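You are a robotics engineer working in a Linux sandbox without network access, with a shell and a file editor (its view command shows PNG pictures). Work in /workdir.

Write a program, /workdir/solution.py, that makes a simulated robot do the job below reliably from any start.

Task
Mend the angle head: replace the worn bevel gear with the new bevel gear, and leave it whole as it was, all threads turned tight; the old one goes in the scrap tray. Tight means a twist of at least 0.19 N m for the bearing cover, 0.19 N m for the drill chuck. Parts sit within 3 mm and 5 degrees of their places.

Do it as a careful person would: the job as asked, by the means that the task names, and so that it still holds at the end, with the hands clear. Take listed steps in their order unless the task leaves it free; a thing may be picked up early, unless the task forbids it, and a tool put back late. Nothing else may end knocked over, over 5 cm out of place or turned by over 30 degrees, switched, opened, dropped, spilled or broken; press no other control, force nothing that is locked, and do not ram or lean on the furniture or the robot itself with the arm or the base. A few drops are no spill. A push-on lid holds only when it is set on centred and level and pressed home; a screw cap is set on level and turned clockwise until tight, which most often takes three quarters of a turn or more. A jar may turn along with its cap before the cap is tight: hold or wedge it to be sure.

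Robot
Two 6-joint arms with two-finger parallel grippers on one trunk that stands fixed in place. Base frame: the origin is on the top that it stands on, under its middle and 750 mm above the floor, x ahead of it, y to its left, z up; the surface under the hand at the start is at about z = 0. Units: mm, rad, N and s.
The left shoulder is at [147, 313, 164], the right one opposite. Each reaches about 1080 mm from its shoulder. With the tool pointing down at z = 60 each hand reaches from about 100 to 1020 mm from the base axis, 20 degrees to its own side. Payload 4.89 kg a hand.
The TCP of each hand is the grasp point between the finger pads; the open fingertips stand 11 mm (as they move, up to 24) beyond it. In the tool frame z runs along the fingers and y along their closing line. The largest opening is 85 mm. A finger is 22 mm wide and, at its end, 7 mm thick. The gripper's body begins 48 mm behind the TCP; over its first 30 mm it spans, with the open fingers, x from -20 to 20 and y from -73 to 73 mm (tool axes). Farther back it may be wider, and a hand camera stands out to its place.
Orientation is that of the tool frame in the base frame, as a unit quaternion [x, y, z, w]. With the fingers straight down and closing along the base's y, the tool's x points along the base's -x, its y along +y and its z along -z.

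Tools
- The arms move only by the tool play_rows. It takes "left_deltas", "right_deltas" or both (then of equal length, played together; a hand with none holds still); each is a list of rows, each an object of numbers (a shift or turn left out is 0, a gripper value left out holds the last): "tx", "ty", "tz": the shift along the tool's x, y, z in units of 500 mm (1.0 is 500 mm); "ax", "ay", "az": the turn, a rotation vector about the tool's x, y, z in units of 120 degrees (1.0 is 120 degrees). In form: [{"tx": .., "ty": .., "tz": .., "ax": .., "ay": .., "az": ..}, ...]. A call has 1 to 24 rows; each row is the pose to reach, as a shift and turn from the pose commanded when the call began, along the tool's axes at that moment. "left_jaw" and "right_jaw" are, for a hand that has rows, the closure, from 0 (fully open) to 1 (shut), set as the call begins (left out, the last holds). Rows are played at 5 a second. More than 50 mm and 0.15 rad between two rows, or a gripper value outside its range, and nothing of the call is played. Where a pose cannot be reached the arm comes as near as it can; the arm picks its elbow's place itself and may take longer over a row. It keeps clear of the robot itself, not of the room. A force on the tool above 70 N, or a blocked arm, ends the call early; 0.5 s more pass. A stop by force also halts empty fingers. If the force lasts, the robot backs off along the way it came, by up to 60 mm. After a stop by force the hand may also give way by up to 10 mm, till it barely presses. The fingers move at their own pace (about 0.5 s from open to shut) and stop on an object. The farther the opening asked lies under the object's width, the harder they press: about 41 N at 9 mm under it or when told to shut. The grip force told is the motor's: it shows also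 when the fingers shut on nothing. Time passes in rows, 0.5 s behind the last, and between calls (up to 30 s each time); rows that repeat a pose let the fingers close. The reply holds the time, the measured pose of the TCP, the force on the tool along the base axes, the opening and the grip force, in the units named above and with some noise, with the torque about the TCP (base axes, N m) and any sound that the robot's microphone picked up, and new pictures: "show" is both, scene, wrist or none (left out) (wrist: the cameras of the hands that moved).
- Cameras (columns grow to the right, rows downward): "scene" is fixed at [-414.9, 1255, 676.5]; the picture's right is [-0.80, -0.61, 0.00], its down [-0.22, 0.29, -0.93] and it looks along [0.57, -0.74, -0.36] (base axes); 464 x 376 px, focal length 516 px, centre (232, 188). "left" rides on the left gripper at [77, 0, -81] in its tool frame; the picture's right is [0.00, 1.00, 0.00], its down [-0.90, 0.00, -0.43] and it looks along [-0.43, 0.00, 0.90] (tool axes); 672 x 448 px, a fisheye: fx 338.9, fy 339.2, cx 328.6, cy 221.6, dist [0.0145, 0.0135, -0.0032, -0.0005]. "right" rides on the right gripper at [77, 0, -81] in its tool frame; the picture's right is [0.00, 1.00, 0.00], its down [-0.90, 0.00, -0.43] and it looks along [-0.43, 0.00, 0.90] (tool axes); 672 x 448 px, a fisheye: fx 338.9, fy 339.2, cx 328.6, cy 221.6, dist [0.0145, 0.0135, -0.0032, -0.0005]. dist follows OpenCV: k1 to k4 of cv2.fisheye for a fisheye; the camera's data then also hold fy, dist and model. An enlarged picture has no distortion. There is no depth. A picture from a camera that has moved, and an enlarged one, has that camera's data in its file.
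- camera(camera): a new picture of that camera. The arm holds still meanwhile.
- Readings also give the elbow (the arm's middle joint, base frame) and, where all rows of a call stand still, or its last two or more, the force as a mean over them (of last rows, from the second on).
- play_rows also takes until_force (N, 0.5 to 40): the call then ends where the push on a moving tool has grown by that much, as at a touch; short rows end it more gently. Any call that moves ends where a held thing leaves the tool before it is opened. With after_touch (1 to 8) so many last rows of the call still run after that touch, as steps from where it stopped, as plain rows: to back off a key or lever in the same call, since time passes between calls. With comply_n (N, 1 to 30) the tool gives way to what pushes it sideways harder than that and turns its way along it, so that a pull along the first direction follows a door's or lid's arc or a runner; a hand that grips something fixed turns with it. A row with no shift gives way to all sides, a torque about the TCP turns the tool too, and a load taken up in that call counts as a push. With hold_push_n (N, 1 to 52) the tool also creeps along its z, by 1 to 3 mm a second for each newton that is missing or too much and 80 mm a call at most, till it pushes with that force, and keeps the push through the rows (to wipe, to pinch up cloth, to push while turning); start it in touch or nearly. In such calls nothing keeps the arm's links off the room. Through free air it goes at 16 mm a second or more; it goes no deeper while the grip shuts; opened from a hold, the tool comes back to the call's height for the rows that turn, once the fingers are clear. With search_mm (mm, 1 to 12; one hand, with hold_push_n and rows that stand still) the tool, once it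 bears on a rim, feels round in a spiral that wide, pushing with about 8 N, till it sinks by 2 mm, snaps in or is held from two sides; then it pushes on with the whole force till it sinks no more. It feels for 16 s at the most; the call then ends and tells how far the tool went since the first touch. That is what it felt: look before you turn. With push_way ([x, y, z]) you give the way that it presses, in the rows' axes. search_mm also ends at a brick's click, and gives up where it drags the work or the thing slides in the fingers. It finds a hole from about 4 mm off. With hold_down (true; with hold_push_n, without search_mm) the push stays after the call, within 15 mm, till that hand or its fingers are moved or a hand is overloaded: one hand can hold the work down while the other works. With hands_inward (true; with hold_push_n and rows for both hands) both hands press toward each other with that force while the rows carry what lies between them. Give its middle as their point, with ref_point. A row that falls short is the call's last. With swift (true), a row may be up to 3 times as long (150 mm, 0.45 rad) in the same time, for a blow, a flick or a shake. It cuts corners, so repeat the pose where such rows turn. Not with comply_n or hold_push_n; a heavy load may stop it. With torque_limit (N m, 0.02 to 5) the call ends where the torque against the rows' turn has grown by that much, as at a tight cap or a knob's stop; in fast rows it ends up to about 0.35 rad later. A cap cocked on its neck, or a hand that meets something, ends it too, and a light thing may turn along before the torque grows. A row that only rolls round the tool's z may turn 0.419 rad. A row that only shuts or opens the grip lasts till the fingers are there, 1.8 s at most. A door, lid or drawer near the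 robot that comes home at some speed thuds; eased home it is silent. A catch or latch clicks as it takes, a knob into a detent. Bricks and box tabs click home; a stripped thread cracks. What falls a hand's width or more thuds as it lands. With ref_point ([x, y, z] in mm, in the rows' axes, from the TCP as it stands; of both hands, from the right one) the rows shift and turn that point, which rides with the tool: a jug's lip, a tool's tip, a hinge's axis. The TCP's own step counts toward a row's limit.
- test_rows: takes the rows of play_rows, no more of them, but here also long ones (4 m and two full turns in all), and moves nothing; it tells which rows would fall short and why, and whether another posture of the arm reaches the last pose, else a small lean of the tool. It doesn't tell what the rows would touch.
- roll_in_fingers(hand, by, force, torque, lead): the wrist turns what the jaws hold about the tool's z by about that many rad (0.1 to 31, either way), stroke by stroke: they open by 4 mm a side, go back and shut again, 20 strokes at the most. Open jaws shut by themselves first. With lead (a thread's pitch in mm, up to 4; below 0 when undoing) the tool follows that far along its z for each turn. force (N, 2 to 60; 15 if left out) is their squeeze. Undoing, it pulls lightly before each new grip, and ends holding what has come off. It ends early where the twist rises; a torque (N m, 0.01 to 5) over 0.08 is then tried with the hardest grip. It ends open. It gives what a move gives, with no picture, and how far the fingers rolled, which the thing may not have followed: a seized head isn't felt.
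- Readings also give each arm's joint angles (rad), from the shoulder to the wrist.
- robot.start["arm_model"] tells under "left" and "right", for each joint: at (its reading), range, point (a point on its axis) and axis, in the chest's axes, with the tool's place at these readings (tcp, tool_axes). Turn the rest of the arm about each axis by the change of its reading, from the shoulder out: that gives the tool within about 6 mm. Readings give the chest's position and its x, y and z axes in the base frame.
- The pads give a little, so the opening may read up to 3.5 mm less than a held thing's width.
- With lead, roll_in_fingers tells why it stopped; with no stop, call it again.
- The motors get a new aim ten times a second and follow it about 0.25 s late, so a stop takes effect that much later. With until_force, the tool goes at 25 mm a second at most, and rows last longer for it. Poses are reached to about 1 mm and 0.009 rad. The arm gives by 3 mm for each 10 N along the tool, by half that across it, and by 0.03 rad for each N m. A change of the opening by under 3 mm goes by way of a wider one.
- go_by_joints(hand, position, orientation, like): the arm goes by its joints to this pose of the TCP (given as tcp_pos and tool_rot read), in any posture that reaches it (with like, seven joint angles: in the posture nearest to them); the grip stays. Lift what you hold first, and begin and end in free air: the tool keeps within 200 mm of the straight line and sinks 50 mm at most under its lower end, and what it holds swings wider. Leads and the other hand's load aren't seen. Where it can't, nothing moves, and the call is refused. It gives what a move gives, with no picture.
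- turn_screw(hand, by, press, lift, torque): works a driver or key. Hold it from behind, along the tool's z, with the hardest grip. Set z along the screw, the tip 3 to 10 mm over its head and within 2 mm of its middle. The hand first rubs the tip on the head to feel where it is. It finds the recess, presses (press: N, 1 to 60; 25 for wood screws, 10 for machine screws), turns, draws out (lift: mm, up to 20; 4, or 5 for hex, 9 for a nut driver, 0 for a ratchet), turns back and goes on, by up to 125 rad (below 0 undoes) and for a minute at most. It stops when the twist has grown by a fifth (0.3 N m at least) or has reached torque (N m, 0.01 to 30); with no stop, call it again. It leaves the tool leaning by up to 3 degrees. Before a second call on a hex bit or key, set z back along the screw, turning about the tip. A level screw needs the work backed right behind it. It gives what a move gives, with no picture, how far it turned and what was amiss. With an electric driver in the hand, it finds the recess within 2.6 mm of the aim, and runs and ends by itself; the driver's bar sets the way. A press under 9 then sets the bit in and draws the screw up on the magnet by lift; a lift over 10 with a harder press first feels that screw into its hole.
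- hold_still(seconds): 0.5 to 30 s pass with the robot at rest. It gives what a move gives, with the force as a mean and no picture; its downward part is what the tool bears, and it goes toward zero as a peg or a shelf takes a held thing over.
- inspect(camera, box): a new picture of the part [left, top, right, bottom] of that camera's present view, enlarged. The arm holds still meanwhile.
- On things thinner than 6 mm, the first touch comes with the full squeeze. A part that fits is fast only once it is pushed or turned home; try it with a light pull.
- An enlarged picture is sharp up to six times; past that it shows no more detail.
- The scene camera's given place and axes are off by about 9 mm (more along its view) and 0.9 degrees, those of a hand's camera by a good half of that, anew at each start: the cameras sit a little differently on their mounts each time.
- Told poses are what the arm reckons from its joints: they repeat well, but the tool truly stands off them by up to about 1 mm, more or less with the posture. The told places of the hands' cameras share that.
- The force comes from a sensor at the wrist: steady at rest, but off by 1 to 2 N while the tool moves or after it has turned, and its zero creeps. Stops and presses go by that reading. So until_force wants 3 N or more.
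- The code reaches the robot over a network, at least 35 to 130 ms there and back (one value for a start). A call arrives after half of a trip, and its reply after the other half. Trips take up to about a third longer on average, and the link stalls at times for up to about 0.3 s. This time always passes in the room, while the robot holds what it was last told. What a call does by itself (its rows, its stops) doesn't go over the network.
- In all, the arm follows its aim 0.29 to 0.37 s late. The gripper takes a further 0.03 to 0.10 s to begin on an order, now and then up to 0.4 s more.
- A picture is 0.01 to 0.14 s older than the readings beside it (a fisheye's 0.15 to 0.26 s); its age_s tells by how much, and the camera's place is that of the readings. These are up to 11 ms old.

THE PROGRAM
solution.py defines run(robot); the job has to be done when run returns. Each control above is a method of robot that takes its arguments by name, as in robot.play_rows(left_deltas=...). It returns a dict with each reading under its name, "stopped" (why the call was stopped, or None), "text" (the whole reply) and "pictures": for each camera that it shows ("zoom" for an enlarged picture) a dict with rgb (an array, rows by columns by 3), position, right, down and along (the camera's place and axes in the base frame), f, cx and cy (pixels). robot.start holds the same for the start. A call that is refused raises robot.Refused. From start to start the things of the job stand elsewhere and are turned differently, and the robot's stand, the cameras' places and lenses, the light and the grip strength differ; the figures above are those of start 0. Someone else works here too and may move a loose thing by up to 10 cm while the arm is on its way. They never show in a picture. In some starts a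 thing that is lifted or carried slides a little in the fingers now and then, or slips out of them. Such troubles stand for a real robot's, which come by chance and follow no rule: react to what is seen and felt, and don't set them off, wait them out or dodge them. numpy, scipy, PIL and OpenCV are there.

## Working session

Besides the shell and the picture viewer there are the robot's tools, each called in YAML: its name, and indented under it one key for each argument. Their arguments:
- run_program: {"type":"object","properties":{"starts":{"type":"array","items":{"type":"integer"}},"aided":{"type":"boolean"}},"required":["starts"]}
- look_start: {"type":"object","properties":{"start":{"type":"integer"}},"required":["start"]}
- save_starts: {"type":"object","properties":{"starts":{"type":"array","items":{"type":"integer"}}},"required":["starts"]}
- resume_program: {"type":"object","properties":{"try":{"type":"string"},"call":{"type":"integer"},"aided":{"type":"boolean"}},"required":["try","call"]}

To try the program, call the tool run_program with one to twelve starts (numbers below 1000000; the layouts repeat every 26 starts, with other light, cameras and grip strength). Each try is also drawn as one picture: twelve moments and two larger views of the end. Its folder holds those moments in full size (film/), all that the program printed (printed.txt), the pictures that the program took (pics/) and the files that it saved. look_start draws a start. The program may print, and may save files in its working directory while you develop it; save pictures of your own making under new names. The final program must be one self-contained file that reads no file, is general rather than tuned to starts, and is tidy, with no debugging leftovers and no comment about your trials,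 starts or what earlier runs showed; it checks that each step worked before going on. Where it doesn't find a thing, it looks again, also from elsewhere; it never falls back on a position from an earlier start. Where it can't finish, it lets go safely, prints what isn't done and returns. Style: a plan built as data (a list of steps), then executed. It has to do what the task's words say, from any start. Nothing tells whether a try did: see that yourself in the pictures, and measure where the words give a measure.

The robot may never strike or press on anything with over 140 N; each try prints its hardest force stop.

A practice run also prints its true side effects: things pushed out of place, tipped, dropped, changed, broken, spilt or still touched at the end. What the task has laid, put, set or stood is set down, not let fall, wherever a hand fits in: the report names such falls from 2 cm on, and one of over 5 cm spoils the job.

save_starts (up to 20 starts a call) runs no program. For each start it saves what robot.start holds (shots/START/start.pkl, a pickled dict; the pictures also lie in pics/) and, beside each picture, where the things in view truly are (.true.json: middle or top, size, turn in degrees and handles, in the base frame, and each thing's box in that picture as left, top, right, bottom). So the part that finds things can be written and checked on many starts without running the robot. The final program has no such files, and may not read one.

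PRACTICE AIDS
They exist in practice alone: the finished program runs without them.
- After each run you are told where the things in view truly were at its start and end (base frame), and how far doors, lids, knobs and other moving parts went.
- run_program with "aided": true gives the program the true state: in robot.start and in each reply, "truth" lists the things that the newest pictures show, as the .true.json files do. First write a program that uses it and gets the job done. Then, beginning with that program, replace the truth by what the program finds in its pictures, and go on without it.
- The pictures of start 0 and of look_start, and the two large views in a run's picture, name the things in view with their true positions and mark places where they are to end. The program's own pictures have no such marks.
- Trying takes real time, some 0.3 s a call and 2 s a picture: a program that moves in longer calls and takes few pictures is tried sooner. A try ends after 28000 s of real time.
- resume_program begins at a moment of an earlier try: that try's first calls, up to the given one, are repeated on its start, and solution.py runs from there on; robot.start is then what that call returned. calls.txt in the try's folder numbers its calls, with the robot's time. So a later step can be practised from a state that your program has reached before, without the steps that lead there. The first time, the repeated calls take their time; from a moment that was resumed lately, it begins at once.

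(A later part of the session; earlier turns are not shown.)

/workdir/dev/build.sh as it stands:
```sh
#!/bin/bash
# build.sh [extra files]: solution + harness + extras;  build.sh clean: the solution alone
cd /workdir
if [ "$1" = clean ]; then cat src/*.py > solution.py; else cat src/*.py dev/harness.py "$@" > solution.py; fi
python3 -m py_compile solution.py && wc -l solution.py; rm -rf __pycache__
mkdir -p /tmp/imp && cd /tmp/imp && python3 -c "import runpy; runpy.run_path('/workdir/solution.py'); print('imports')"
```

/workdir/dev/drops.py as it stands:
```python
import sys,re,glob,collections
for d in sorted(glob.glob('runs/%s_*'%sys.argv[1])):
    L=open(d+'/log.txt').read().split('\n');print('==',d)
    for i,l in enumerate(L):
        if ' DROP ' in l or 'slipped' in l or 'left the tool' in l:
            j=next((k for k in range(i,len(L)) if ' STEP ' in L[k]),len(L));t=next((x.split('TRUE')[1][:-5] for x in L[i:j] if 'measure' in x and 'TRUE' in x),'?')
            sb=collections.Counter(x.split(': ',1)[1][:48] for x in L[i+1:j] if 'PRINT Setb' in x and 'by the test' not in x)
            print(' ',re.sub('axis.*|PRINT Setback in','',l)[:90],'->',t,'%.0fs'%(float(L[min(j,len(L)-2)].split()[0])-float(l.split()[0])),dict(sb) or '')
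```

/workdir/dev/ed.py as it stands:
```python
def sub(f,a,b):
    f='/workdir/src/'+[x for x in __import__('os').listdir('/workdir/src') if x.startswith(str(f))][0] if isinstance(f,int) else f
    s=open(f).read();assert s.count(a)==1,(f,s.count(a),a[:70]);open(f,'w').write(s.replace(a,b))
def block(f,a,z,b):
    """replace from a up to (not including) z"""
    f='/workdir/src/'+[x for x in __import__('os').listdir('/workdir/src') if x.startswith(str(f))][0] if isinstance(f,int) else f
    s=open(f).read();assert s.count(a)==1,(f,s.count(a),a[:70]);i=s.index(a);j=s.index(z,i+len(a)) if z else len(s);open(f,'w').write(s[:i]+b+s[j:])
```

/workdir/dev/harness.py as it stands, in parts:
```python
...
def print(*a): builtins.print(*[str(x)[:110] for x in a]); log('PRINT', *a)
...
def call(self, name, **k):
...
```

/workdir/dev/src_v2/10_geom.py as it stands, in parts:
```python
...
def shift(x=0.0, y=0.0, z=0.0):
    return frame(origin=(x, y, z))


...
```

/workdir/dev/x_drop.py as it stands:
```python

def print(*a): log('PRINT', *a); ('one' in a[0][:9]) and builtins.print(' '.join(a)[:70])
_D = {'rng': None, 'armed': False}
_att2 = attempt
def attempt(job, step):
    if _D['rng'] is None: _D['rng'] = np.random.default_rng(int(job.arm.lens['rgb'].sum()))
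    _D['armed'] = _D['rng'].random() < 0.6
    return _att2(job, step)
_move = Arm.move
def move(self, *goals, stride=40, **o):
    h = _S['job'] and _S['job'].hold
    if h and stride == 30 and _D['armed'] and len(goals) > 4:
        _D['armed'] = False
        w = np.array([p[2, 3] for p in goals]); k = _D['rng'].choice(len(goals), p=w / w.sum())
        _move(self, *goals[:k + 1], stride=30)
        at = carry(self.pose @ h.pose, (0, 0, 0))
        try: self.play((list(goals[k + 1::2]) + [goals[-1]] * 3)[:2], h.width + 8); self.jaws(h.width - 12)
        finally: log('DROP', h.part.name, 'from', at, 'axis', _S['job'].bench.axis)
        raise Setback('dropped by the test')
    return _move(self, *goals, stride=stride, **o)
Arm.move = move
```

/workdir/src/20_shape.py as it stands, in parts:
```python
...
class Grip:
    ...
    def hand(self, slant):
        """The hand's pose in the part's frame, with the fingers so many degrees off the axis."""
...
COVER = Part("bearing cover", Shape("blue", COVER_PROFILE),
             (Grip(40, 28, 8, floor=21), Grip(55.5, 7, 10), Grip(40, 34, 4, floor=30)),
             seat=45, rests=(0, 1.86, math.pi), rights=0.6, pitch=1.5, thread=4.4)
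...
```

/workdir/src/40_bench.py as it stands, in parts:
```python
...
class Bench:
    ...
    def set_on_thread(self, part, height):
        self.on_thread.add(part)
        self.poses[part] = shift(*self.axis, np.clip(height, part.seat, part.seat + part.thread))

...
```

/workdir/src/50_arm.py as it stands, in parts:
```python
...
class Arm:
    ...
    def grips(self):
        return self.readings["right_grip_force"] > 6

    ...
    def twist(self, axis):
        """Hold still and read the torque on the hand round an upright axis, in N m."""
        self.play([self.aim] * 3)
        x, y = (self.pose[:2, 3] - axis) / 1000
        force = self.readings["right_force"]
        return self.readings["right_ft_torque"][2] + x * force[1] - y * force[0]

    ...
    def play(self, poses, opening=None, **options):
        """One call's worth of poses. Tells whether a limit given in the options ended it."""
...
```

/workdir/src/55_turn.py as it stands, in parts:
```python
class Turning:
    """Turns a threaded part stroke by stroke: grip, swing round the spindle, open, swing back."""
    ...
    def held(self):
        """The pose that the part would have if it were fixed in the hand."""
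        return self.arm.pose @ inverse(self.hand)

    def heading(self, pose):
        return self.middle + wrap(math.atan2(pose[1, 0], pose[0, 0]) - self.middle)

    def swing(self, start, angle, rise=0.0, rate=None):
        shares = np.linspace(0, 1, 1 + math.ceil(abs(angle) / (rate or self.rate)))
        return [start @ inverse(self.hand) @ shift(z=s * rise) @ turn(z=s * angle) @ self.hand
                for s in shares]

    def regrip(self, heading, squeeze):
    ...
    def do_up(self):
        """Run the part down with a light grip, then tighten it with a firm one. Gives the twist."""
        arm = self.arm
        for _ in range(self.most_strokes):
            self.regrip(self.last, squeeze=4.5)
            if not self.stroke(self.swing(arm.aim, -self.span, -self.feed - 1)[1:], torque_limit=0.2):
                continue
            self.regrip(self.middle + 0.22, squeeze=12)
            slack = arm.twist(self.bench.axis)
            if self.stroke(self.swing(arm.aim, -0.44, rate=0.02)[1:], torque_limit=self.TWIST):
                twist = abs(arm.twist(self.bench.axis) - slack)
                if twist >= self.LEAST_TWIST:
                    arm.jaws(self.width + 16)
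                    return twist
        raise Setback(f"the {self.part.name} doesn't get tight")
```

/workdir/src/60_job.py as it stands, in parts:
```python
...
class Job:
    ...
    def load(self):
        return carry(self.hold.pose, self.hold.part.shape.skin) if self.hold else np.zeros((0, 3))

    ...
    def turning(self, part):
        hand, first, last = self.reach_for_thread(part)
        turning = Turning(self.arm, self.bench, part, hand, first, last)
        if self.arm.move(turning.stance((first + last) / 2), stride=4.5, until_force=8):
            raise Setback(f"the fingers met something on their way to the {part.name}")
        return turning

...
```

```bash
cd /workdir && grep -E "doesn't get tight|didn't close on the bearing|come free|slipped out" runs/031*/log.txt | cut -c1-160; f=$(grep -l "doesn't get tight" runs/031*/moves.txt); grep -B75 -A25 "doesn't get tight" $f | grep -E 'stopped|PRINT|axis| 3 \[' | cut -c1-150; grep -B14 -A3 "come free" runs/031_start350/moves.txt | cut -c1-200
```

```text
runs/031_start347/log.txt:632.4 c429 PRINT Setback in 'screw the bearing cover tight': the bearing cover doesn't get tight
runs/031_start350/log.txt:275.5 c170 PRINT Setback in 'take the bearing cover off and stand it aside': the bearing cover doesn't come free
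runs/031_start354/log.txt:477.1 c327 PRINT Setback in 'put the bearing cover on the spindle': the fingers didn't close on the bearing cover
runs/031_start355/log.txt:447.8 c309 PRINT Setback in 'put the ball bearing on the spindle': the ball bearing slipped out of the fingers
    axis [222.1 459.9  45.6]
545.1 c373 8 [221.9 460.   87.2] hd-2.06 tl0.00 F [0.1, -0.3, 1.1] T [0.1, 0.05, -0.23] w 39.4 18.2 stopped in row 8 (right hand): the torque grew by 
    axis [222.1 459.9  45. ]
550.3 c377 3 [222.  459.9  89.2] hd-0.41 tl0.00 F [0.8, 1.8, 0.5] T [0.01, 0.03, -0.04] w 40.1 39.8 
551.7 c378 22 [221.8 460.   89.1] hd-0.46 tl0.00 F [-0.1, 0.3, 1.2] T [0.07, -0.01, -0.24] w 39.4 40.1 stopped in row 4 (right hand): the torque grew 
    axis [222.1 459.9  45. ]
553.0 c379 3 [221.8 460.   89.1] hd-0.46 tl0.00 F [0.3, 0.5, 0.3] T [0.02, 0.03, -0.25] w 39.4 40.3 
557.8 c383 8 [222.3 460.   88.4] hd0.93 tl0.00 F [-0.5, 0.1, 0.1] T [0.0, -0.1, -0.2] w 40.1 19.7 stopped in row 2 (right hand): the torque grew by th
    axis [222.1 459.9  45. ]
563.2 c387 3 [222.3 459.9  88.5] hd-0.41 tl0.00 F [0.2, 0.9, -0.2] T [-0.11, 0.04, 0.06] w 40.1 39.2 
569.4 c388 22 [222.3 459.9  88.4] hd-0.65 tl0.00 F [0.1, 0.3, 0.4] T [-0.04, 0.01, -0.14] w 40.1 39.6 stopped in row 15 (right hand): the torque grew 
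    axis [222.1 459.9  45. ]
570.7 c389 3 [222.3 459.9  88.4] hd-0.65 tl0.00 F [0.2, 0.3, 0.5] T [-0.04, 0.01, -0.13] w 40.1 39.8 
575.7 c393 8 [221.9 459.8  88.5] hd0.90 tl0.00 F [0.2, 0.2, 1.5] T [-0.02, -0.01, -0.22] w 40.1 20.3 stopped in row 2 (right hand): the torque grew by
    axis [222.1 459.9  45. ]
580.9 c397 3 [222.  459.9  88.4] hd-0.38 tl0.01 F [0.6, 0.6, 1.1] T [0.11, 0.02, 0.03] w 40.1 40.0 
584.8 c398 22 [222.  460.   88.4] hd-0.53 tl0.00 F [0.1, 0.4, -0.4] T [-0.06, 0.03, -0.13] w 40.1 40.0 stopped in row 9 (right hand): the torque grew 
    axis [222.1 459.9  45. ]
586.1 c399 3 [222.  460.   88.4] hd-0.53 tl0.00 F [-0.3, 0.0, -0.3] T [-0.01, -0.05, -0.13] w 40.1 39.7 
590.9 c403 8 [221.9 459.8  88.3] hd0.89 tl0.00 F [0.0, 0.7, 0.1] T [-0.07, 0.01, -0.25] w 40.1 19.0 stopped in row 2 (right hand): the torque grew by 
    axis [222.1 459.9  45. ]
596.1 c407 3 [222.  460.   88.3] hd-0.40 tl0.00 F [0.3, 1.1, 0.3] T [-0.06, -0.03, 0.03] w 40.1 39.4 
599.1 c408 22 [222.  460.   88.3] hd-0.54 tl0.00 F [-0.3, 0.0, 0.2] T [0.02, -0.06, -0.12] w 40.1 39.9 stopped in row 9 (right hand): the torque grew 
    axis [222.1 459.9  45. ]
600.4 c409 3 [222.1 460.   88.3] hd-0.54 tl0.00 F [-0.5, 0.1, 0.4] T [0.01, -0.08, -0.14] w 40.1 39.5 
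605.2 c413 8 [221.9 459.8  88.4] hd0.93 tl0.00 F [0.1, -0.2, 0.1] T [-0.03, 0.03, -0.21] w 40.1 19.2 stopped in row 2 (right hand): the torque grew by
    axis [222.1 459.9  45. ]
610.5 c417 3 [222.  459.9  88.4] hd-0.41 tl0.00 F [0.8, 1.3, 0.5] T [0.01, 0.01, 0.06] w 40.1 39.9 
615.3 c418 22 [222.  460.   88.3] hd-0.57 tl0.00 F [0.0, -0.1, 0.3] T [0.0, 0.02, -0.02] w 40.1 39.6 stopped in row 9 (right hand): the torque grew by
    axis [222.1 459.9  45. ]
616.6 c419 3 [222.  460.   88.3] hd-0.57 tl0.00 F [-0.2, 0.0, 0.3] T [0.0, -0.01, -0.03] w 40.1 39.7 
621.6 c423 8 [222.2 460.1  88.4] hd0.57 tl0.00 F [0.3, -0.1, -0.1] T [-0.01, 0.05, -0.16] w 40.1 20.6 stopped in row 3 (right hand): the torque grew b
    axis [222.1 459.9  45. ]
626.7 c427 3 [222.1 460.   88.6] hd-0.39 tl0.00 F [-0.1, 0.0, 1.0] T [0.0, 0.01, 0.01] w 40.5 39.9 
631.1 c428 22 [222.  460.   88.5] hd-0.58 tl0.00 F [0.2, 0.3, 0.0] T [-0.03, 0.03, -0.09] w 40.5 39.8 stopped in row 11 (right hand): the torque grew 
    axis [222.1 459.9  45. ]
632.4 c429 3 [222.  460.   88.5] hd-0.58 tl0.00 F [-0.2, 0.1, 0.0] T [-0.04, -0.03, -0.13] w 40.5 40.2 
632.4 c429 PRINT Setback in 'screw the bearing cover tight': the bearing cover doesn't get tight
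634.8 c431 3 [222.1 459.8 132.6] hd-0.57 tl0.04 F [0.4, 0.2, 0.3] T [-0.01, 0.06, -0.02] w 49.3 0.1 
644.2 c440 8 [222.3 459.7  87.9] hd0.54 tl0.01 F [0.6, -0.6, 0.6] T [0.14, 0.13, -0.1] w 40.5 21.8 stopped in row 3 (right hand): the torque grew by t
    axis [222.1 459.9  45. ]
649.3 c444 3 [222.3 459.5  88.2] hd-0.36 tl0.00 F [-0.1, -0.3, 0.6] T [0.01, 0.01, 0.0] w 40.1 39.6 
651.5 c445 22 [222.2 459.6  88.2] hd-0.45 tl0.00 F [-0.6, 0.3, 0.0] T [-0.02, -0.05, -0.24] w 39.4 39.9 stopped in row 7 (right hand): the torque grew
    axis [222.1 459.9  45. ]
652.8 c446 3 [222.2 459.6  88.2] hd-0.44 tl0.00 F [-0.3, 0.4, 0.1] T [-0.01, -0.03, -0.25] w 39.4 39.5 
657.6 c450 8 [222.3 459.8  88.4] hd0.89 tl0.00 F [0.2, 2.5, 0.5] T [-0.03, -0.08, -0.19] w 39.4 17.9 stopped in row 2 (right hand): the torque grew by
    axis [222.1 459.9  45. ]
662.8 c454 3 [222.  459.7  88.6] hd-0.40 tl0.00 F [-0.3, 0.2, 2.5] T [-0.04, 0.0, 0.05] w 40.1 39.5 
256.5 c155 2 [222.8 459.9 126.7] hd-1.83 tl0.09 F [0.6, 0.2, -0.4] T [-0.02, 0.09, -0.02] w 58.0 0.1 
257.8 c156 3 [222.4 459.5 157.6] hd-1.83 tl0.09 F [0.3, -0.4, 0.1] T [0.08, 0.05, -0.01] w 58.0 0.0 
261.3 c158 13 [309.7 169.3 380.2] hd3.14 tl0.44 F [-1.5, -0.9, -0.5] T [0.15, -0.04, -0.05] w 60.1 0.1 
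261.3 c160 measure v20 bearing cover far fit 0.93 [222.1 459.8  69.9] ln0 hd0 TRUE [222.0, 460.0, 70.0] ln0 0.1s
261.3 c160 hold 40 58 [222.1 459.9  93.3] hd-1.31 tl0.09 -> [312.  321.   20.8] ln0 hd-126 [312.  321.1  44.1] hd-2.09 tl0.09 0.2s
265.3 c162 12 [253.2 356.4 221.3] hd-1.93 tl0.18 F [0.4, -0.2, 0.0] T [0.05, 0.06, -0.01] w 57.7 0.1 
267.4 c163 7 [221.8 459.6 133.2] hd-1.31 tl0.09 F [0.7, 0.1, 0.0] T [0.0, 0.06, -0.01] w 57.7 0.0 
267.4 c164 measure v21 bearing cover  fit 0.98 [222.1 459.8  70.2] ln0 hd0 TRUE [222.0, 460.0, 70.0] ln0 0.1s
267.4 c164 hold 40 58 [222.1 459.9  93.5] hd-1.31 tl0.09 -> [312.  321.   20.8] ln0 hd-126 [312.  321.1  44.1] hd-2.09 tl0.09 0.3s
269.0 c166 1 [221.9 459.4 133.4] hd-1.31 tl0.09 F [0.7, -0.2, -0.2] T [0.04, 0.07, -0.01] w 57.7 0.0 
271.5 c167 9 [221.4 459.8  94. ] hd-1.31 tl0.09 F [0.2, 0.5, 1.0] T [-0.1, 0.03, 0.02] w 57.7 0.0 
272.7 c168 1 [222.2 459.8  94.7] hd-1.31 tl0.09 F [2.3, 1.5, 2.8] T [-0.02, -0.11, 0.01] w 40.0 34.4 
274.1 c169 15 [222.2 459.9  94.7] hd-1.31 tl0.09 F [1.9, -1.5, -0.7] T [-0.01, 0.06, -0.01] w 40.0 34.7 stopped in row 4 (right hand): the force on the tool changed by as much as was asked; the 
275.5 c170 2 [221.8 460.1  95.1] hd-1.31 tl0.09 F [0.9, -0.2, -0.7] T [0.03, 0.11, -0.01] w 58.3 0.0 
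275.5 c170 PRINT Setback in 'take the bearing cover off and stand it aside': the bearing cover doesn't come free
277.1 c171 1 [221.8 460.1  95. ] hd-1.31 tl0.09 F [1.0, 0.1, -0.6] T [-0.01, 0.12, -0.01] w 60.1 0.1 
278.4 c172 3 [221.6 460.4 133.4] hd-1.31 tl0.09 F [0.4, -0.2, -0.7] T [0.03, 0.04, -0.04] w 60.1 0.0 
280.5 c174 6 [221.7 460.2 132.3] hd-0.64 tl0.06 F [0.6, -0.1, -0.8] T [0.0, 0.06, -0.02] w 56.1 0.0 
```

```bash
cd /workdir && cat dev/x_probe.py | head -30; grep -n -E '^(3[67][0-9]) ' runs/031_start347/calls.txt | head -20; ls runs/031_start347/*.pkl | grep state; python3 -c "
import pickle,glob
d=pickle.load(open(sorted(glob.glob('runs/031_start347/v*.pkl'))[-1],'rb'));print(d['truth']['bearing cover'])"
```

```text
import re
def probe(job):
    """probe"""
    arm = job.arm; rng = np.random.default_rng(0); R = []
    for w in (30, 59):
        job.travel(stance((300, 150, 150), -1.8, 0), w)
        for k in range(130):
            centre, a = (LEFT_BASE, rng.uniform(-1.5, -0.2)) if k < 100 else (np.zeros(2), rng.uniform(-.5, 1))
            u = np.array([math.cos(a), math.sin(a)]); z = rng.uniform(20, 140); hd = rng.uniform(-4.5, .9); tl = rng.choice([0, 0, rng.uniform(-.6, 1)])
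            P = [stance((*(centre + r * u), z), hd, tl) for r in np.r_[270, np.linspace(225, 70, 20)]]
            if not Posture.of(np.array(P)).possible.all(): continue
            pre = between(arm.aim, P[0], 10); pre = [pre[len(pre) * i // 4] for i in (1, 2, 3)]
            t = job.arm.robot.test_rows(right_deltas=arm.rows(pre + P))['text']
            m = re.search(r'\(row (\d+): (.*?); short by ([\d.]+) mm and ([\d.]+)', t)
            if m and int(m[1]) > 4: R.append((w, centre, u, P[int(m[1]) - 4], m[2], float(m[3]), float(m[4])))
    pickle.dump(R, open('probe.pkl', 'wb'))
PLAN[1:] = [(probe,)]
360:360 521.6 s play_rows
361:361 524.0 s play_rows
362:362 525.0 s play_rows
363:363 527.5 s play_rows
364:364 528.6 s play_rows
365:365 531.0 s play_rows
366:366 532.0 s play_rows
367:367 534.5 s play_rows
368:368 535.7 s play_rows
369:369 538.0 s play_rows
370:370 539.1 s play_rows
371:371 541.6 s play_rows
372:372 542.7 s play_rows
373:373 545.1 s play_rows
374:374 546.2 s play_rows
375:375 547.9 s play_rows
376:376 549.0 s play_rows
377:377 550.3 s play_rows
378:378 551.7 s play_rows
379:379 553.0 s play_rows
runs/031_start347/state00_c0.pkl
runs/031_start347/state01_c5.pkl
runs/031_start347/state02_c11.pkl
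runs/031_start347/state03_c26.pkl
runs/031_start347/state04_c30.pkl
runs/031_start347/state05_c115.pkl
runs/031_start347/state06_c177.pkl
runs/031_start347/state07_c213.pkl
runs/031_start347/state07_c558.pkl
runs/031_start347/state08_c259.pkl
runs/031_start347/state09_c283.pkl
runs/031_start347/state10_c322.pkl
runs/031_start347/state11_c344.pkl
runs/031_start347/state12_c459.pkl
runs/031_start347/state13_c482.pkl
runs/031_start347/state15_c565.pkl
{'name': 'bearing cover', 'centre': [222.0, 460.0, 66.0], 'size': [56.0, 56.0, 41.0], 'yaw': -41.0, 'tilt': 0, 'foot_top_z': [45.0, 86.0]}
```

```bash
cd /workdir && cat > dev/x_twist.py <<'E'

def probe(job):
    """probe"""
    arm, bench = job.arm, job.bench
    bench.axis = np.array([222.1, 459.9]); bench.set_on_thread(COVER, 45)
    def yaw():
        arm.call('camera', camera='right'); t = _S['truth']['bearing cover']; return t['yaw']
    for dz, squeeze, hd in [(0, 12, -.41), (0, 12, -.41), (0, 12, -.41), (3, 12, -.41), (3, 12, -.41), (3, 12, -.41), (0, 40, -.41), (0, 40, -.41), (0, 40, -.41)] + [(0, 12, h) for h in np.arange(-.8, .3, .1)] + [(0, 7, h) for h in np.arange(-.8, .3, .2)]:
        T = Turning(arm, bench, COVER, shift(z=dz) @ COVER.grips[0].hand(0), -2.25, .95)
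        T.regrip(hd, squeeze); y0 = yaw(); h0 = T.heading(T.held()); w = arm.opening
        slack = arm.twist(bench.axis)
        s = arm.play(T.swing(arm.aim, -0.44, rate=0.02)[1:], torque_limit=.3)
        tw = arm.twist(bench.axis) - slack
        builtins.print(dz, squeeze, '%.1f' % hd, s, 'hand %.0f' % math.degrees(T.heading(T.held()) - h0), 'cover', y0, yaw(), 'twist %.2f' % tw, w, arm.opening, arm.readings['right_grip_force'])
def run(robot):
    robot.start['pictures'] = robot.camera(camera='right')['pictures']
    _S['job'] = job = Job(robot); probe(job)
E
dev/build.sh dev/x_twist.py
```

```text
1816 solution.py
imports
```

resume_program:
  try: "031_start347"
  call: 374
  aided: true

```text
start 347: the program ran to its end; ended at 744 s after 209 calls; force stops 0; side effects: head cover is still touched; picture: runs/032_start347/film.png
truly, at the start (base frame, mm): new bevel gear middle [259.0, 362.0, 12.0], turned 55.0 degrees; bearing cover middle [222.0, 460.0, 66.0], turned -90.0 degrees; drill chuck middle [222.0, 460.0, 116.0], turned -90.0 degrees; head scrap top [278.0, 240.0, 4.0], turned -11.0 degrees; leaflet middle [514.0, 499.0, 133.0], turned -80.0 degrees; scrap tray middle [278.0, 240.0, 14.0], turned -11.0 degrees
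truly, at the end (base frame, mm): new bevel gear middle [222.0, 460.0, 58.0], turned 89.0 degrees; bearing cover middle [222.0, 460.0, 66.0], turned -44.0 degrees; drill chuck middle [184.0, 129.0, 28.0], turned -131.0 degrees; worn bevel gear middle [273.0, 239.0, 16.0], turned -132.0 degrees; head scrap top [278.0, 240.0, 4.0], turned -11.0 degrees; scrap tray middle [278.0, 240.0, 14.0], turned -11.0 degrees; leaflet middle [514.0, 499.0, 133.0], turned -80.0 degrees
0 12 -0.4 True hand -3 cover -39.0 -39.0 twist -0.32 40.1 39.4 39.9
0 12 -0.4 True hand -3 cover -40.0 -40.0 twist -0.02 40.1 40.1 39.8
0 12 -0.4 True hand -2 cover -40.0 -40.0 twist -0.30 40.1 39.4 40.1
3 12 -0.4 True hand -4 cover -40.0 -40.0 twist -0.21 40.1 39.4 39.9
3 12 -0.4 True hand -4 cover -40.0 -40.0 twist -0.08 40.1 39.4 39.7
3 12 -0.4 True hand -4 cover -40.0 -40.0 twist -0.16 40.1 39.4 39.4
0 40 -0.4 True hand -3 cover -40.0 -40.0 twist -0.20 40.1 40.1 39.0
0 40 -0.4 True hand -3 cover -40.0 -40.0 twist -0.07 40.1 39.4 38.7
0 40 -0.4 True hand -3 cover -40.0 -40.0 twist -0.17 40.1 39.4 39.1
0 12 -0.8 True hand -3 cover -40.0 -40.0 twist -0.01 40.1 40.1 40.4
0 12 -0.7 True hand -1 cover -40.0 -41.0 twist -0.36 40.5 40.5 40.0
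0 12 -0.6 True hand -3 cover -41.0 -44.0 twist -0.02 40.1 40.1 39.8
0 12 -0.5 True hand -2 cover -44.0 -44.0 twist -0.33 40.1 39.4 39.8
0 12 -0.4 True hand -1 cover -44.0 -44.0 twist -0.31 40.5 40.5 39.5
0 12 -0.3 True hand -1 cover -44.0 -44.0 twist -0.31 40.1 40.1 39.3
0 12 -0.2 True hand -0 cover -44.0 -44.0 twist -0.14 39.4 39.4 39.5
0 12 -0.1 True hand -3 cover -44.0 -44.0 twist -0.09 40.1 40.1 40.2
0 12 -0.0 True hand -1 cover -44.0 -44.0 twist -0.27 40.5 40.5 39.9
0 12 0.1 True hand -1 cover -44.0 -44.0 twist -0.29 40.1 40.1 39.5
0 12 0.2 True hand -1 cover -44.0 -44.0 twist -0.24 39.4 39.4 39.8
0 7 -0.8 True hand -1 cover -44.0 -44.0 twist -0.33 40.5 40.5 35.2
0 7 -0.6 True hand -1 cover -44.0 -44.0 twist -0.24 39.4 39.4 30.9
0 7 -0.4 True hand -1 cover -44.0 -44.0 twist -0.33 40.5 40.5 34.9
0 7 -0.2 True hand -1 cover -44.0 -44.0 twist -0.17 39.4 39.4 30.9
0 7 -0.0 True hand -1 cover -44.0 -44.0 twist -0.34 40.5 40.5 34.8
0 7 0.2 True hand -1 cover -44.0 -44.0 twist -0.22 39.4 39.4 30.8
```

```bash
cd /workdir && python3 - <<'E'
import sys; sys.path.insert(0,'dev')
from ed import *
sub(55,'''        """Run the part down with a light grip, then tighten it with a firm one. Gives the twist."""
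        arm = self.arm
        for _ in range(self.most_strokes):
''','''        """Run the part down with a light grip, then tighten it with a firm one, at another place
        of its rim if the pads slide. Gives the twist that it stands without turning."""
        arm = self.arm
        for count in range(self.most_strokes):
''')
sub(55,'''            self.regrip(self.middle + 0.22, squeeze=12)
''','''            self.regrip(self.middle + 0.07 + 0.1 * (count % 4), squeeze=12)
''')
E
cat dev/x_drag.py; dev/build.sh dev/x_drop.py
```

```text
def print(*a): log('PRINT', *a)
def tumble(job, part):
    """drop and drag the {}"""
    if part in _S.setdefault('done', []): return
    _S['done'].append(part)
    rng = np.random.default_rng(int(job.arm.lens['rgb'].sum()) + _S['c']); b = job.bench
    if part.pitch and b.on_spindle(part):
        job.turning(part).undo(); b.poses[part] = shift(*b.axis, part.seat + part.thread); job.rise()
    job.find(part); job.pick_up(part, lambda: job.standing_places(part))
    if rng.random() < .5: spot = b.axis + (rng.uniform(35, 50), -20 - part.shape.radius)
    else:
        c = GRID[(room(b.tray) > part.shape.radius + 4) & (room(b.tray) < part.shape.radius + 9)]; spot = c[rng.integers(len(c))]
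    job.travel(job.above(shift(*(spot - job.arm.aim[:2, 3]), -job.arm.aim[2, 3]) @ job.arm.aim))
    job.let_go(); job.arm.jaws(job.arm.opening, rows=5); job.rise(); log('DROP', part.name, spot)
PLAN[4:] = [s for p in (NEW_GEAR, CHUCK, COVER, BEARING, WORN_GEAR) for s in ((tumble, p), (Job.take_off, p))] + PLAN[-1:]
ATTEMPTS = 6
1821 solution.py
imports
```

run_program:
  starts: [364,365,366,367,368,369,370,371,372,373,386,388]
  aided: true

```text
start 364: the program ran to its end; ended at 1327 s after 837 calls; force stops 1, the hardest at 70 N; side effects: none; picture: runs/033_start364/film.png
truly, at the start (base frame, mm): new bevel gear middle [216.0, 325.0, 12.0], turned 1.0 degrees; bearing cover middle [222.0, 460.0, 66.0], turned -90.0 degrees; drill chuck middle [222.0, 460.0, 116.0], turned -90.0 degrees; head scrap top [222.0, 70.0, 4.0], turned -92.0 degrees; leaflet middle [465.0, 379.0, 133.0], turned -94.0 degrees
truly, at the end (base frame, mm): new bevel gear middle [222.0, 460.0, 58.0], turned 45.0 degrees; bearing cover middle [222.0, 460.0, 66.0], turned 180.0 degrees; drill chuck middle [222.0, 460.0, 116.0], turned 152.0 degrees; worn bevel gear middle [191.0, 16.0, 16.0], turned 159.0 degrees; head scrap top [215.0, 56.0, 4.0], turned -88.0 degrees; leaflet middle [465.0, 379.0, 133.0], turned -94.0 degrees; scrap tray middle [215.0, 56.0, 14.0], turned -88.0 degrees
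Done: the new gear is in, the head is closed tight and the worn gear i

start 365: the program ran to its end; ended at 1255 s after 778 calls; force stops 0; side effects: head chuck on the floor; picture: runs/033_start365/film.png
truly, at the start (base frame, mm): new bevel gear middle [235.0, 197.0, 12.0], turned -127.0 degrees; bearing cover middle [222.0, 360.0, 66.0], turned -90.0 degrees; drill chuck middle [222.0, 360.0, 116.0], turned -90.0 degrees; head scrap top [222.0, -30.0, 4.0], turned -92.0 degrees; leaflet middle [469.0, 468.0, 133.0], turned -74.0 degrees
truly, at the end (base frame, mm): new bevel gear middle [222.0, 360.0, 58.0], turned -121.0 degrees; bearing cover middle [222.0, 360.0, 66.0], turned 18.0 degrees; drill chuck middle [-202.0, 395.0, -731.0], turned -40.0 degrees; worn bevel gear middle [222.0, -49.0, 16.0], turned -121.0 degrees; head scrap top [222.0, -32.0, 4.0], turned -93.0 degrees; scrap tray middle [222.0, -32.0, 14.0], turned -93.0 degrees; leaflet middle [469.0, 468.0, 133.0], turned -74.0 degrees
Not done: put the drill chuck on the spindle; screw the drill chuck ti

start 366: the program ran to its end; ended at 720 s after 472 calls; force stops 0; side effects: none; picture: runs/033_start366/film.png
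truly, at the start (base frame, mm): new bevel gear middle [264.0, 291.0, 12.0], turned 176.0 degrees; bearing cover middle [222.0, 460.0, 66.0], turned -90.0 degrees; drill chuck middle [222.0, 460.0, 116.0], turned -90.0 degrees; head scrap top [144.0, 135.0, 4.0], turned -98.0 degrees; leaflet middle [536.0, 453.0, 133.0], turned -84.0 degrees
truly, at the end (base frame, mm): new bevel gear middle [222.0, 460.0, 58.0], turned -168.0 degrees; bearing cover middle [222.0, 460.0, 66.0], turned 32.0 degrees; drill chuck middle [222.0, 460.0, 116.0], turned -63.0 degrees; worn bevel gear middle [140.0, 117.0, 16.0], turned 94.0 degrees; head scrap top [144.0, 135.0, 4.0], turned -98.0 degrees; scrap tray middle [144.0, 135.0, 14.0], turned -98.0 degrees
Done: the new gear is in, the head is closed tight and the worn gear i

start 367: the program ran to its end; ended at 695 s after 450 calls; force stops 0; side effects: none; picture: runs/033_start367/film.png
truly, at the start (base frame, mm): new bevel gear middle [213.0, 279.0, 12.0], turned 134.0 degrees; bearing cover middle [222.0, 460.0, 66.0], turned -90.0 degrees; drill chuck middle [222.0, 460.0, 116.0], turned -90.0 degrees; head scrap top [222.0, 70.0, 4.0], turned -92.0 degrees
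truly, at the end (base frame, mm): new bevel gear middle [222.0, 460.0, 58.0], turned 122.0 degrees; bearing cover middle [222.0, 460.0, 66.0], turned -68.0 degrees; drill chuck middle [222.0, 460.0, 116.0], turned -66.0 degrees; worn bevel gear middle [220.0, 51.0, 16.0], turned -105.0 degrees; head scrap top [222.0, 70.0, 4.0], turned -92.0 degrees; scrap tray middle [222.0, 70.0, 14.0], turned -92.0 degrees
Done: the new gear is in, the head is closed tight and the worn gear i

start 368: the program ran to its end; ended at 1352 s after 815 calls; force stops 0; side effects: none; picture: runs/033_start368/film.png
truly, at the start (base frame, mm): new bevel gear middle [239.0, 190.0, 12.0], turned 90.0 degrees; bearing cover middle [222.0, 460.0, 66.0], turned -90.0 degrees; drill chuck middle [222.0, 460.0, 116.0], turned -90.0 degrees; head scrap top [111.0, 259.0, 4.0], turned 93.0 degrees; leaflet middle [533.0, 379.0, 133.0], turned -104.0 degrees
truly, at the end (base frame, mm): new bevel gear middle [235.0, -1.0, 53.0], turned 73.0 degrees; ball bearing middle [312.0, 288.0, 6.0], turned -105.0 degrees; bearing cover middle [235.0, -1.0, 21.0], turned -105.0 degrees; drill chuck middle [247.0, 386.0, 28.0], turned -72.0 degrees; worn bevel gear middle [107.0, 271.0, 16.0], turned -75.0 degrees; head scrap top [111.0, 259.0, 4.0], turned 93.0 degrees; leaflet middle [533.0, 379.0, 133.0], turned -104.0 degrees; scrap tray middle [111.0, 259.0, 14.0], turned 93.0 degrees
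Not done: put the new bevel gear on the spindle; put the ball bearing

start 369: the program ran to its end; ended at 853 s after 580 calls; force stops 0; side effects: none; picture: runs/033_start369/film.png
truly, at the start (base frame, mm): new bevel gear middle [261.0, 153.0, 12.0], turned 180.0 degrees; bearing cover middle [222.0, 360.0, 66.0], turned -90.0 degrees; drill chuck middle [222.0, 360.0, 116.0], turned -90.0 degrees; head scrap top [120.0, 137.0, 4.0], turned -85.0 degrees; leaflet middle [490.0, 418.0, 133.0], turned -83.0 degrees; scrap tray middle [120.0, 137.0, 14.0], turned -85.0 degrees
truly, at the end (base frame, mm): new bevel gear middle [222.0, 360.0, 58.0], turned -177.0 degrees; bearing cover middle [222.0, 360.0, 66.0], turned 18.0 degrees; drill chuck middle [222.0, 360.0, 116.0], turned 42.0 degrees; worn bevel gear middle [114.0, 124.0, 16.0], turned -133.0 degrees; head scrap top [115.0, 131.0, 4.0], turned -84.0 degrees; scrap tray middle [115.0, 131.0, 14.0], turned -84.0 degrees; leaflet middle [490.0, 418.0, 133.0], turned -83.0 degrees
Done: the new gear is in, the head is closed tight and the worn gear i

start 370: the program ran to its end; ended at 783 s after 488 calls; force stops 0; side effects: none; picture: runs/033_start370/film.png
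truly, at the start (base frame, mm): new bevel gear middle [156.0, 180.0, 12.0], turned 46.0 degrees; bearing cover middle [222.0, 460.0, 66.0], turned -90.0 degrees; drill chuck middle [222.0, 460.0, 116.0], turned -90.0 degrees; head scrap top [288.0, 289.0, 4.0], turned -173.0 degrees; leaflet middle [547.0, 420.0, 133.0], turned -105.0 degrees
truly, at the end (base frame, mm): bearing cover middle [222.0, 460.0, 66.0], turned 123.0 degrees; drill chuck middle [222.0, 460.0, 116.0], turned -131.0 degrees; worn bevel gear middle [265.0, 286.0, 16.0], turned -105.0 degrees; head scrap top [283.0, 289.0, 4.0], turned -175.0 degrees; scrap tray middle [283.0, 289.0, 14.0], turned -175.0 degrees
Done: the new gear is in, the head is closed tight and the worn gear i

start 371: the program ran to its end; ended at 848 s after 553 calls; force stops 0; side effects: none; picture: runs/033_start371/film.png
truly, at the start (base frame, mm): new bevel gear middle [221.0, 196.0, 12.0], turned 66.0 degrees; bearing cover middle [222.0, 360.0, 66.0], turned -90.0 degrees; drill chuck middle [222.0, 360.0, 116.0], turned -90.0 degrees; head scrap top [222.0, -30.0, 4.0], turned -92.0 degrees; leaflet middle [535.0, 394.0, 133.0], turned -108.0 degrees; scrap tray middle [222.0, -30.0, 14.0], turned -92.0 degrees
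truly, at the end (base frame, mm): new bevel gear middle [222.0, 360.0, 58.0], turned -81.0 degrees; bearing cover middle [222.0, 360.0, 66.0], turned 22.0 degrees; drill chuck middle [222.0, 360.0, 116.0], turned -126.0 degrees; worn bevel gear middle [224.0, 6.0, 16.0], turned -114.0 degrees; head scrap top [222.0, -30.0, 4.0], turned -92.0 degrees; leaflet middle [536.0, 393.0, 133.0], turned -107.0 degrees; scrap tray middle [222.0, -30.0, 14.0], turned -92.0 degrees
Done: the new gear is in, the head is closed tight and the worn gear i

start 372: the program ran to its end; ended at 529 s after 343 calls; force stops 0; side effects: none; picture: runs/033_start372/film.png
truly, at the start (base frame, mm): new bevel gear middle [207.0, 136.0, 12.0], turned -110.0 degrees; bearing cover middle [222.0, 460.0, 66.0], turned -90.0 degrees; drill chuck middle [222.0, 460.0, 116.0], turned -90.0 degrees; head scrap top [262.0, 315.0, 4.0], turned 59.0 degrees; leaflet middle [546.0, 377.0, 133.0], turned -76.0 degrees
truly, at the end (base frame, mm): new bevel gear middle [207.0, 136.0, 12.0], turned -110.0 degrees; ball bearing middle [158.0, 211.0, 6.0], turned -90.0 degrees; bearing cover middle [309.0, 21.0, 21.0], turned -162.0 degrees; drill chuck middle [310.0, 173.0, 28.0], turned 100.0 degrees; worn bevel gear middle [119.0, 394.0, 12.0], turned -38.0 degrees; head scrap top [272.0, 300.0, 4.0], turned 55.0 degrees; scrap tray middle [272.0, 300.0, 14.0], turned 55.0 degrees; leaflet middle [546.0, 377.0, 133.0], turned -76.0 degrees
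Not done: have the worn bevel gear in the scrap tray; put the new beve

start 373: the program ran to its end; ended at 865 s after 556 calls; force stops 0; side effects: none; picture: runs/033_start373/film.png
truly, at the start (base frame, mm): new bevel gear middle [259.0, 362.0, 12.0], turned 55.0 degrees; bearing cover middle [222.0, 460.0, 66.0], turned -90.0 degrees; drill chuck middle [222.0, 460.0, 116.0], turned -90.0 degrees; head scrap top [278.0, 240.0, 4.0], turned -11.0 degrees; leaflet middle [514.0, 499.0, 133.0], turned -80.0 degrees
truly, at the end (base frame, mm): new bevel gear middle [222.0, 460.0, 58.0], turned 45.0 degrees; bearing cover middle [222.0, 460.0, 66.0], turned -70.0 degrees; drill chuck middle [222.0, 460.0, 116.0], turned 40.0 degrees; worn bevel gear middle [260.0, 234.0, 16.0], turned -89.0 degrees; head scrap top [276.0, 235.0, 4.0], turned -9.0 degrees; scrap tray middle [276.0, 235.0, 14.0], turned -9.0 degrees
Done: the new gear is in, the head is closed tight and the worn gear i

start 386: the program ran to its end; ended at 801 s after 536 calls; force stops 0; side effects: none; picture: runs/033_start386/film.png
truly, at the start (base frame, mm): new bevel gear middle [132.0, 12.0, 12.0], turned 164.0 degrees; bearing cover middle [222.0, 360.0, 66.0], turned -90.0 degrees; drill chuck middle [222.0, 360.0, 116.0], turned -90.0 degrees; head scrap top [189.0, 184.0, 4.0], turned 6.0 degrees; leaflet middle [497.0, 411.0, 133.0], turned -93.0 degrees
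truly, at the end (base frame, mm): new bevel gear middle [222.0, 360.0, 58.0], turned 98.0 degrees; bearing cover middle [222.0, 360.0, 66.0], turned 24.0 degrees; drill chuck middle [222.0, 360.0, 116.0], turned 74.0 degrees; worn bevel gear middle [188.0, 171.0, 16.0], turned -105.0 degrees; head scrap top [192.0, 174.0, 4.0], turned 9.0 degrees; scrap tray middle [192.0, 174.0, 14.0], turned 9.0 degrees; leaflet middle [497.0, 411.0, 133.0], turned -93.0 degrees
Done: the new gear is in, the head is closed tight and the worn gear i

start 388: the program ran to its end; ended at 654 s after 452 calls; force stops 0; side effects: none; picture: runs/033_start388/film.png
truly, at the start (base frame, mm): new bevel gear middle [154.0, 241.0, 12.0], turned -13.0 degrees; bearing cover middle [222.0, 360.0, 66.0], turned -90.0 degrees; drill chuck middle [222.0, 360.0, 116.0], turned -90.0 degrees; head scrap top [120.0, 116.0, 4.0], turned -170.0 degrees
truly, at the end (base frame, mm): new bevel gear middle [222.0, 360.0, 58.0], turned 96.0 degrees; bearing cover middle [222.0, 360.0, 66.0], turned 60.0 degrees; drill chuck middle [222.0, 360.0, 116.0], turned -124.0 degrees; worn bevel gear middle [106.0, 106.0, 16.0], turned -75.0 degrees; head scrap top [120.0, 116.0, 4.0], turned -170.0 degrees; scrap tray middle [120.0, 116.0, 14.0], turned -170.0 degrees; leaflet middle [530.0, 407.0, 133.0], turned -99.0 degrees
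Done: the new gear is in, the head is closed tight and the worn gear i
```

```bash
cd /workdir && python3 dev/drops.py 033 | cut -c1-330
```

```text
== runs/033_start364
  147.2 c92  'take the drill chuck off and stand it aside': stopped in row 7 (right hand): t ->  [255.0, 303.0, 28.0] ln180 201s 
  439.1 c255  'take the bearing cover off and stand it aside': stopped in row 1 (right hand) ->  [224.0, 459.0, 84.0] ln16 210s {'there is no clear way for the hand': 1}
  668.9 c391 DROP ball bearing from [225.3 442.9 116.1]  ->  [247.0, 377.0, 6.0] ln180 6s 
  722.2 c432 DROP worn bevel gear from [221.1 432.5 115.9]  ->  [236.0, 379.0, 12.0] ln0 44s 
  843.0 c525 DROP bearing cover from [233.2 404.   86.6]  ->  [234.0, 339.0, 21.0] ln180 167s {'the bearing cover slipped out of the fingers': 1, 'stopped in row 1 (right hand): the arm was block': 1, 'stopped in row 3 (right hand): the arm was block': 1}
  917.7 c565  'put the bearing cover on the spindle': the bearing cover slipped out of the f ->  [189.0, 256.0, 25.0] ln107 92s {'stopped in row 1 (right hand): the arm was block': 1, 'stopped in row 3 (right hand): the arm was block': 1}
  1148.9 c717 DROP drill chuck from [287.5 289.1  45. ]  ->  [254.0, 322.0, 19.0] ln90 93s 
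== runs/033_start365
  155.2 c95 DROP drill chuck from [291.4 260.5  44.4]  ->  [248.0, 249.0, 19.0] ln90 37s 
  291.6 c175 DROP bearing cover from [276.8 281.8  54.7]  ->  [224.0, 253.0, 21.0] ln0 6s 
  410.1 c264 DROP ball bearing from [231.1 344.7 115.8]  ->  [268.0, 207.0, 6.0] ln0 36s 
  465.2 c307 DROP bearing cover from [222.3 303.6 100.7]  ->  [264.0, 154.0, 25.0] ln107 65s 
  626.8 c417 DROP drill chuck from [205.6 261.   44. ]  ->  [-202.0, 395.0, -731.0] ln90 621s {"the fingers can't get at the part": 7}
== runs/033_start366
  287.1 c175 DROP ball bearing from [222.1 436.2 115.2]  ->  [209.0, 282.0, 6.0] ln180 6s 
  318.8 c199 DROP worn bevel gear from [231.9 443.8 115.7]  ->  [328.0, 279.0, 12.0] ln0 43s 
  379.0 c242 DROP new bevel gear from [234.4 406.4  81.9]  ->  [235.0, 317.0, 12.0] ln0 34s 
  439.7 c284 DROP ball bearing from [219.5 433.5 116.1]  ->  [200.0, 229.0, 6.0] ln180 36s 
  498.4 c327 DROP bearing cover from [230.3 420.7 115. ]  ->  [339.0, 74.0, 21.0] ln0 38s 
== runs/033_start367
  263.8 c151 DROP bearing cover from [286.  249.5  38.4]  ->  [265.0, 235.0, 21.0] ln0 7s 
  288.3 c172 DROP ball bearing from [243.7 431.3 114.1]  ->  [248.0, 416.0, 16.0] ln180 36s 
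  383.5 c240 DROP new bevel gear from [212.9 289.4  19.9]  ->  [213.0, 279.0, 12.0] ln0 54s {"the fingers didn't close on the new bevel gear": 1}
== runs/033_start368
  143.5 c94 DROP drill chuck from [242.3 379.2  49.6]  ->  [247.0, 378.0, 28.0] ln0 6s 
  246.8 c156 DROP bearing cover from [221.8 318.   28.4]  ->  [232.0, 342.0, 21.0] ln0 6s 
  329.1 c224 DROP new bevel gear from [230.7 331.9  57.5]  ->  [231.0, 332.0, 53.0] ln0 1019s {'the bearing cover is no longer where it was': 2, 'the fingers had no room to take the new bevel ge': 1, 'the new bevel gear is no longer where it was': 3, "the fingers didn't close on the new bevel gear": 1}
== runs/033_start369
  148.2 c95 DROP drill chuck from [227.4 337.6 115.5]  ->  [244.0, 290.0, 20.0] ln110 124s {'the drill chuck is no longer where it was': 1, 'stopped in row 13 (right hand): the arm was bloc': 1}
  419.9 c268 DROP worn bevel gear from [196.  307.9  70.8]  ->  [179.0, 214.0, 12.0] ln0 37s 
  474.5 c312 DROP new bevel gear from [167.5 268.1  24.6]  ->  [165.0, 276.0, 12.0] ln0 42s 
  535.0 c354 DROP ball bearing from [242.1  79.3  19. ]  ->  [244.0, 86.0, 6.0] ln0 29s 
  675.6 c458 DROP drill chuck from [226.2 342.1 115.9]  ->  [268.0, -3.0, 19.0] ln90 63s 
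== runs/033_start370
  163.2 c98 DROP drill chuck from [240.1 258.7  44.7]  ->  [253.0, 282.0, 23.0] ln90 48s 
  315.2 c184 DROP bearing cover from [186.1 285.1  44.3]  ->  [162.0, 281.0, 21.0] ln0 6s 
  472.5 c299  'put the bearing cover on the spindle': stopped in row 8 (right hand): the hel ->  [113.0, 286.0, 21.0] ln180 114s 
== runs/033_start371
  145.8 c91 DROP drill chuck from [225.2 353.6 116. ]  ->  [380.0, 192.0, 19.0] ln90 90s {'the drill chuck slipped out of the fingers': 1}
  198.7 c128  'take the drill chuck off and stand it aside': the drill chuck slipped out of  ->  [255.0, 133.0, 19.0] ln90 37s 
  358.6 c228 DROP ball bearing from [156.  256.2  20.1]  ->  [160.0, 255.0, 6.0] ln0 6s 
  387.6 c250 DROP worn bevel gear from [223.2   5.4  45. ]  ->  [224.0, 6.0, 16.0] ln0 5s 
  412.8 c272 DROP new bevel gear from [219.8 311.1  91.8]  ->  [339.0, 102.0, 15.0] ln124 184s {"the fingers didn't close on the new bevel gear": 1, 'stopped in row 10 (right hand): the arm was bloc': 1, 'stopped in row 11 (right hand): the arm was bloc': 1}
== runs/033_start372
  264.3 c157 DROP bearing cover from [241.3 429.6 116.4]  ->  [212.0, 347.0, 24.0] ln107 45s 
  361.0 c223 DROP worn bevel gear from [246.8 359.4  45.5]  ->  [119.0, 394.0, 12.0] ln0 166s {"the fingers can't get at the part": 7}
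== runs/033_start373
  268.9 c154 DROP bearing cover from [247.5 280.7  44.8]  ->  [243.0, 236.0, 29.0] ln107 62s 
  353.8 c214 DROP ball bearing from [236.6 429.1 113.4]  ->  [263.0, 389.0, 12.0] ln154 34s 
  444.1 c281 DROP new bevel gear from [227.5 444.7 115.8]  ->  [254.0, 321.0, 12.0] ln0 42s 
  538.6 c346 DROP bearing cover from [227.2 432.8 115.2]  ->  [-30.0, 171.0, 21.0] ln0 49s 
  674.1 c434 DROP drill chuck from [252.3 414.7  92.3]  ->  [252.0, 414.0, 38.0] ln0 88s 
== runs/033_start386
  145.1 c91 DROP drill chuck from [261.4 303.1  69.4]  ->  [262.0, 269.0, 19.0] ln90 37s 
  275.2 c170 DROP bearing cover from [235.6 340.6 115.4]  ->  [105.0, 128.0, 24.0] ln106 86s 
  379.6 c225  'take the ball bearing off and stand it aside': stopped in row 10 (right hand) ->  [286.0, 275.0, 6.0] ln0 6s 
  443.9 c273 DROP new bevel gear from [222.4 360.2 119.5]  ->  [222.0, 360.0, 58.0] ln0 32s 
  494.9 c316 DROP ball bearing from [247.3 327.  105.8]  ->  [357.0, 149.0, 6.0] ln180 32s 
  635.8 c422 DROP drill chuck from [260.7 252.4  43.9]  ->  [258.0, 290.0, 19.0] ln90 81s 
== runs/033_start388
  148.9 c93 DROP drill chuck from [238.  295.2  75.7]  ->  [239.0, 184.0, 19.0] ln90 41s 
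  281.8 c174 DROP bearing cover from [303.5 265.6  24.3]  ->  [303.0, 244.0, 21.0] ln0 6s 
  306.1 c195 DROP ball bearing from [232.3 154.5  20.2]  ->  [233.0, 154.0, 6.0] ln0 6s 
  380.5 c255 DROP new bevel gear from [217.1 343.2 115.9]  ->  [184.0, 249.0, 12.0] ln0 31s 
```

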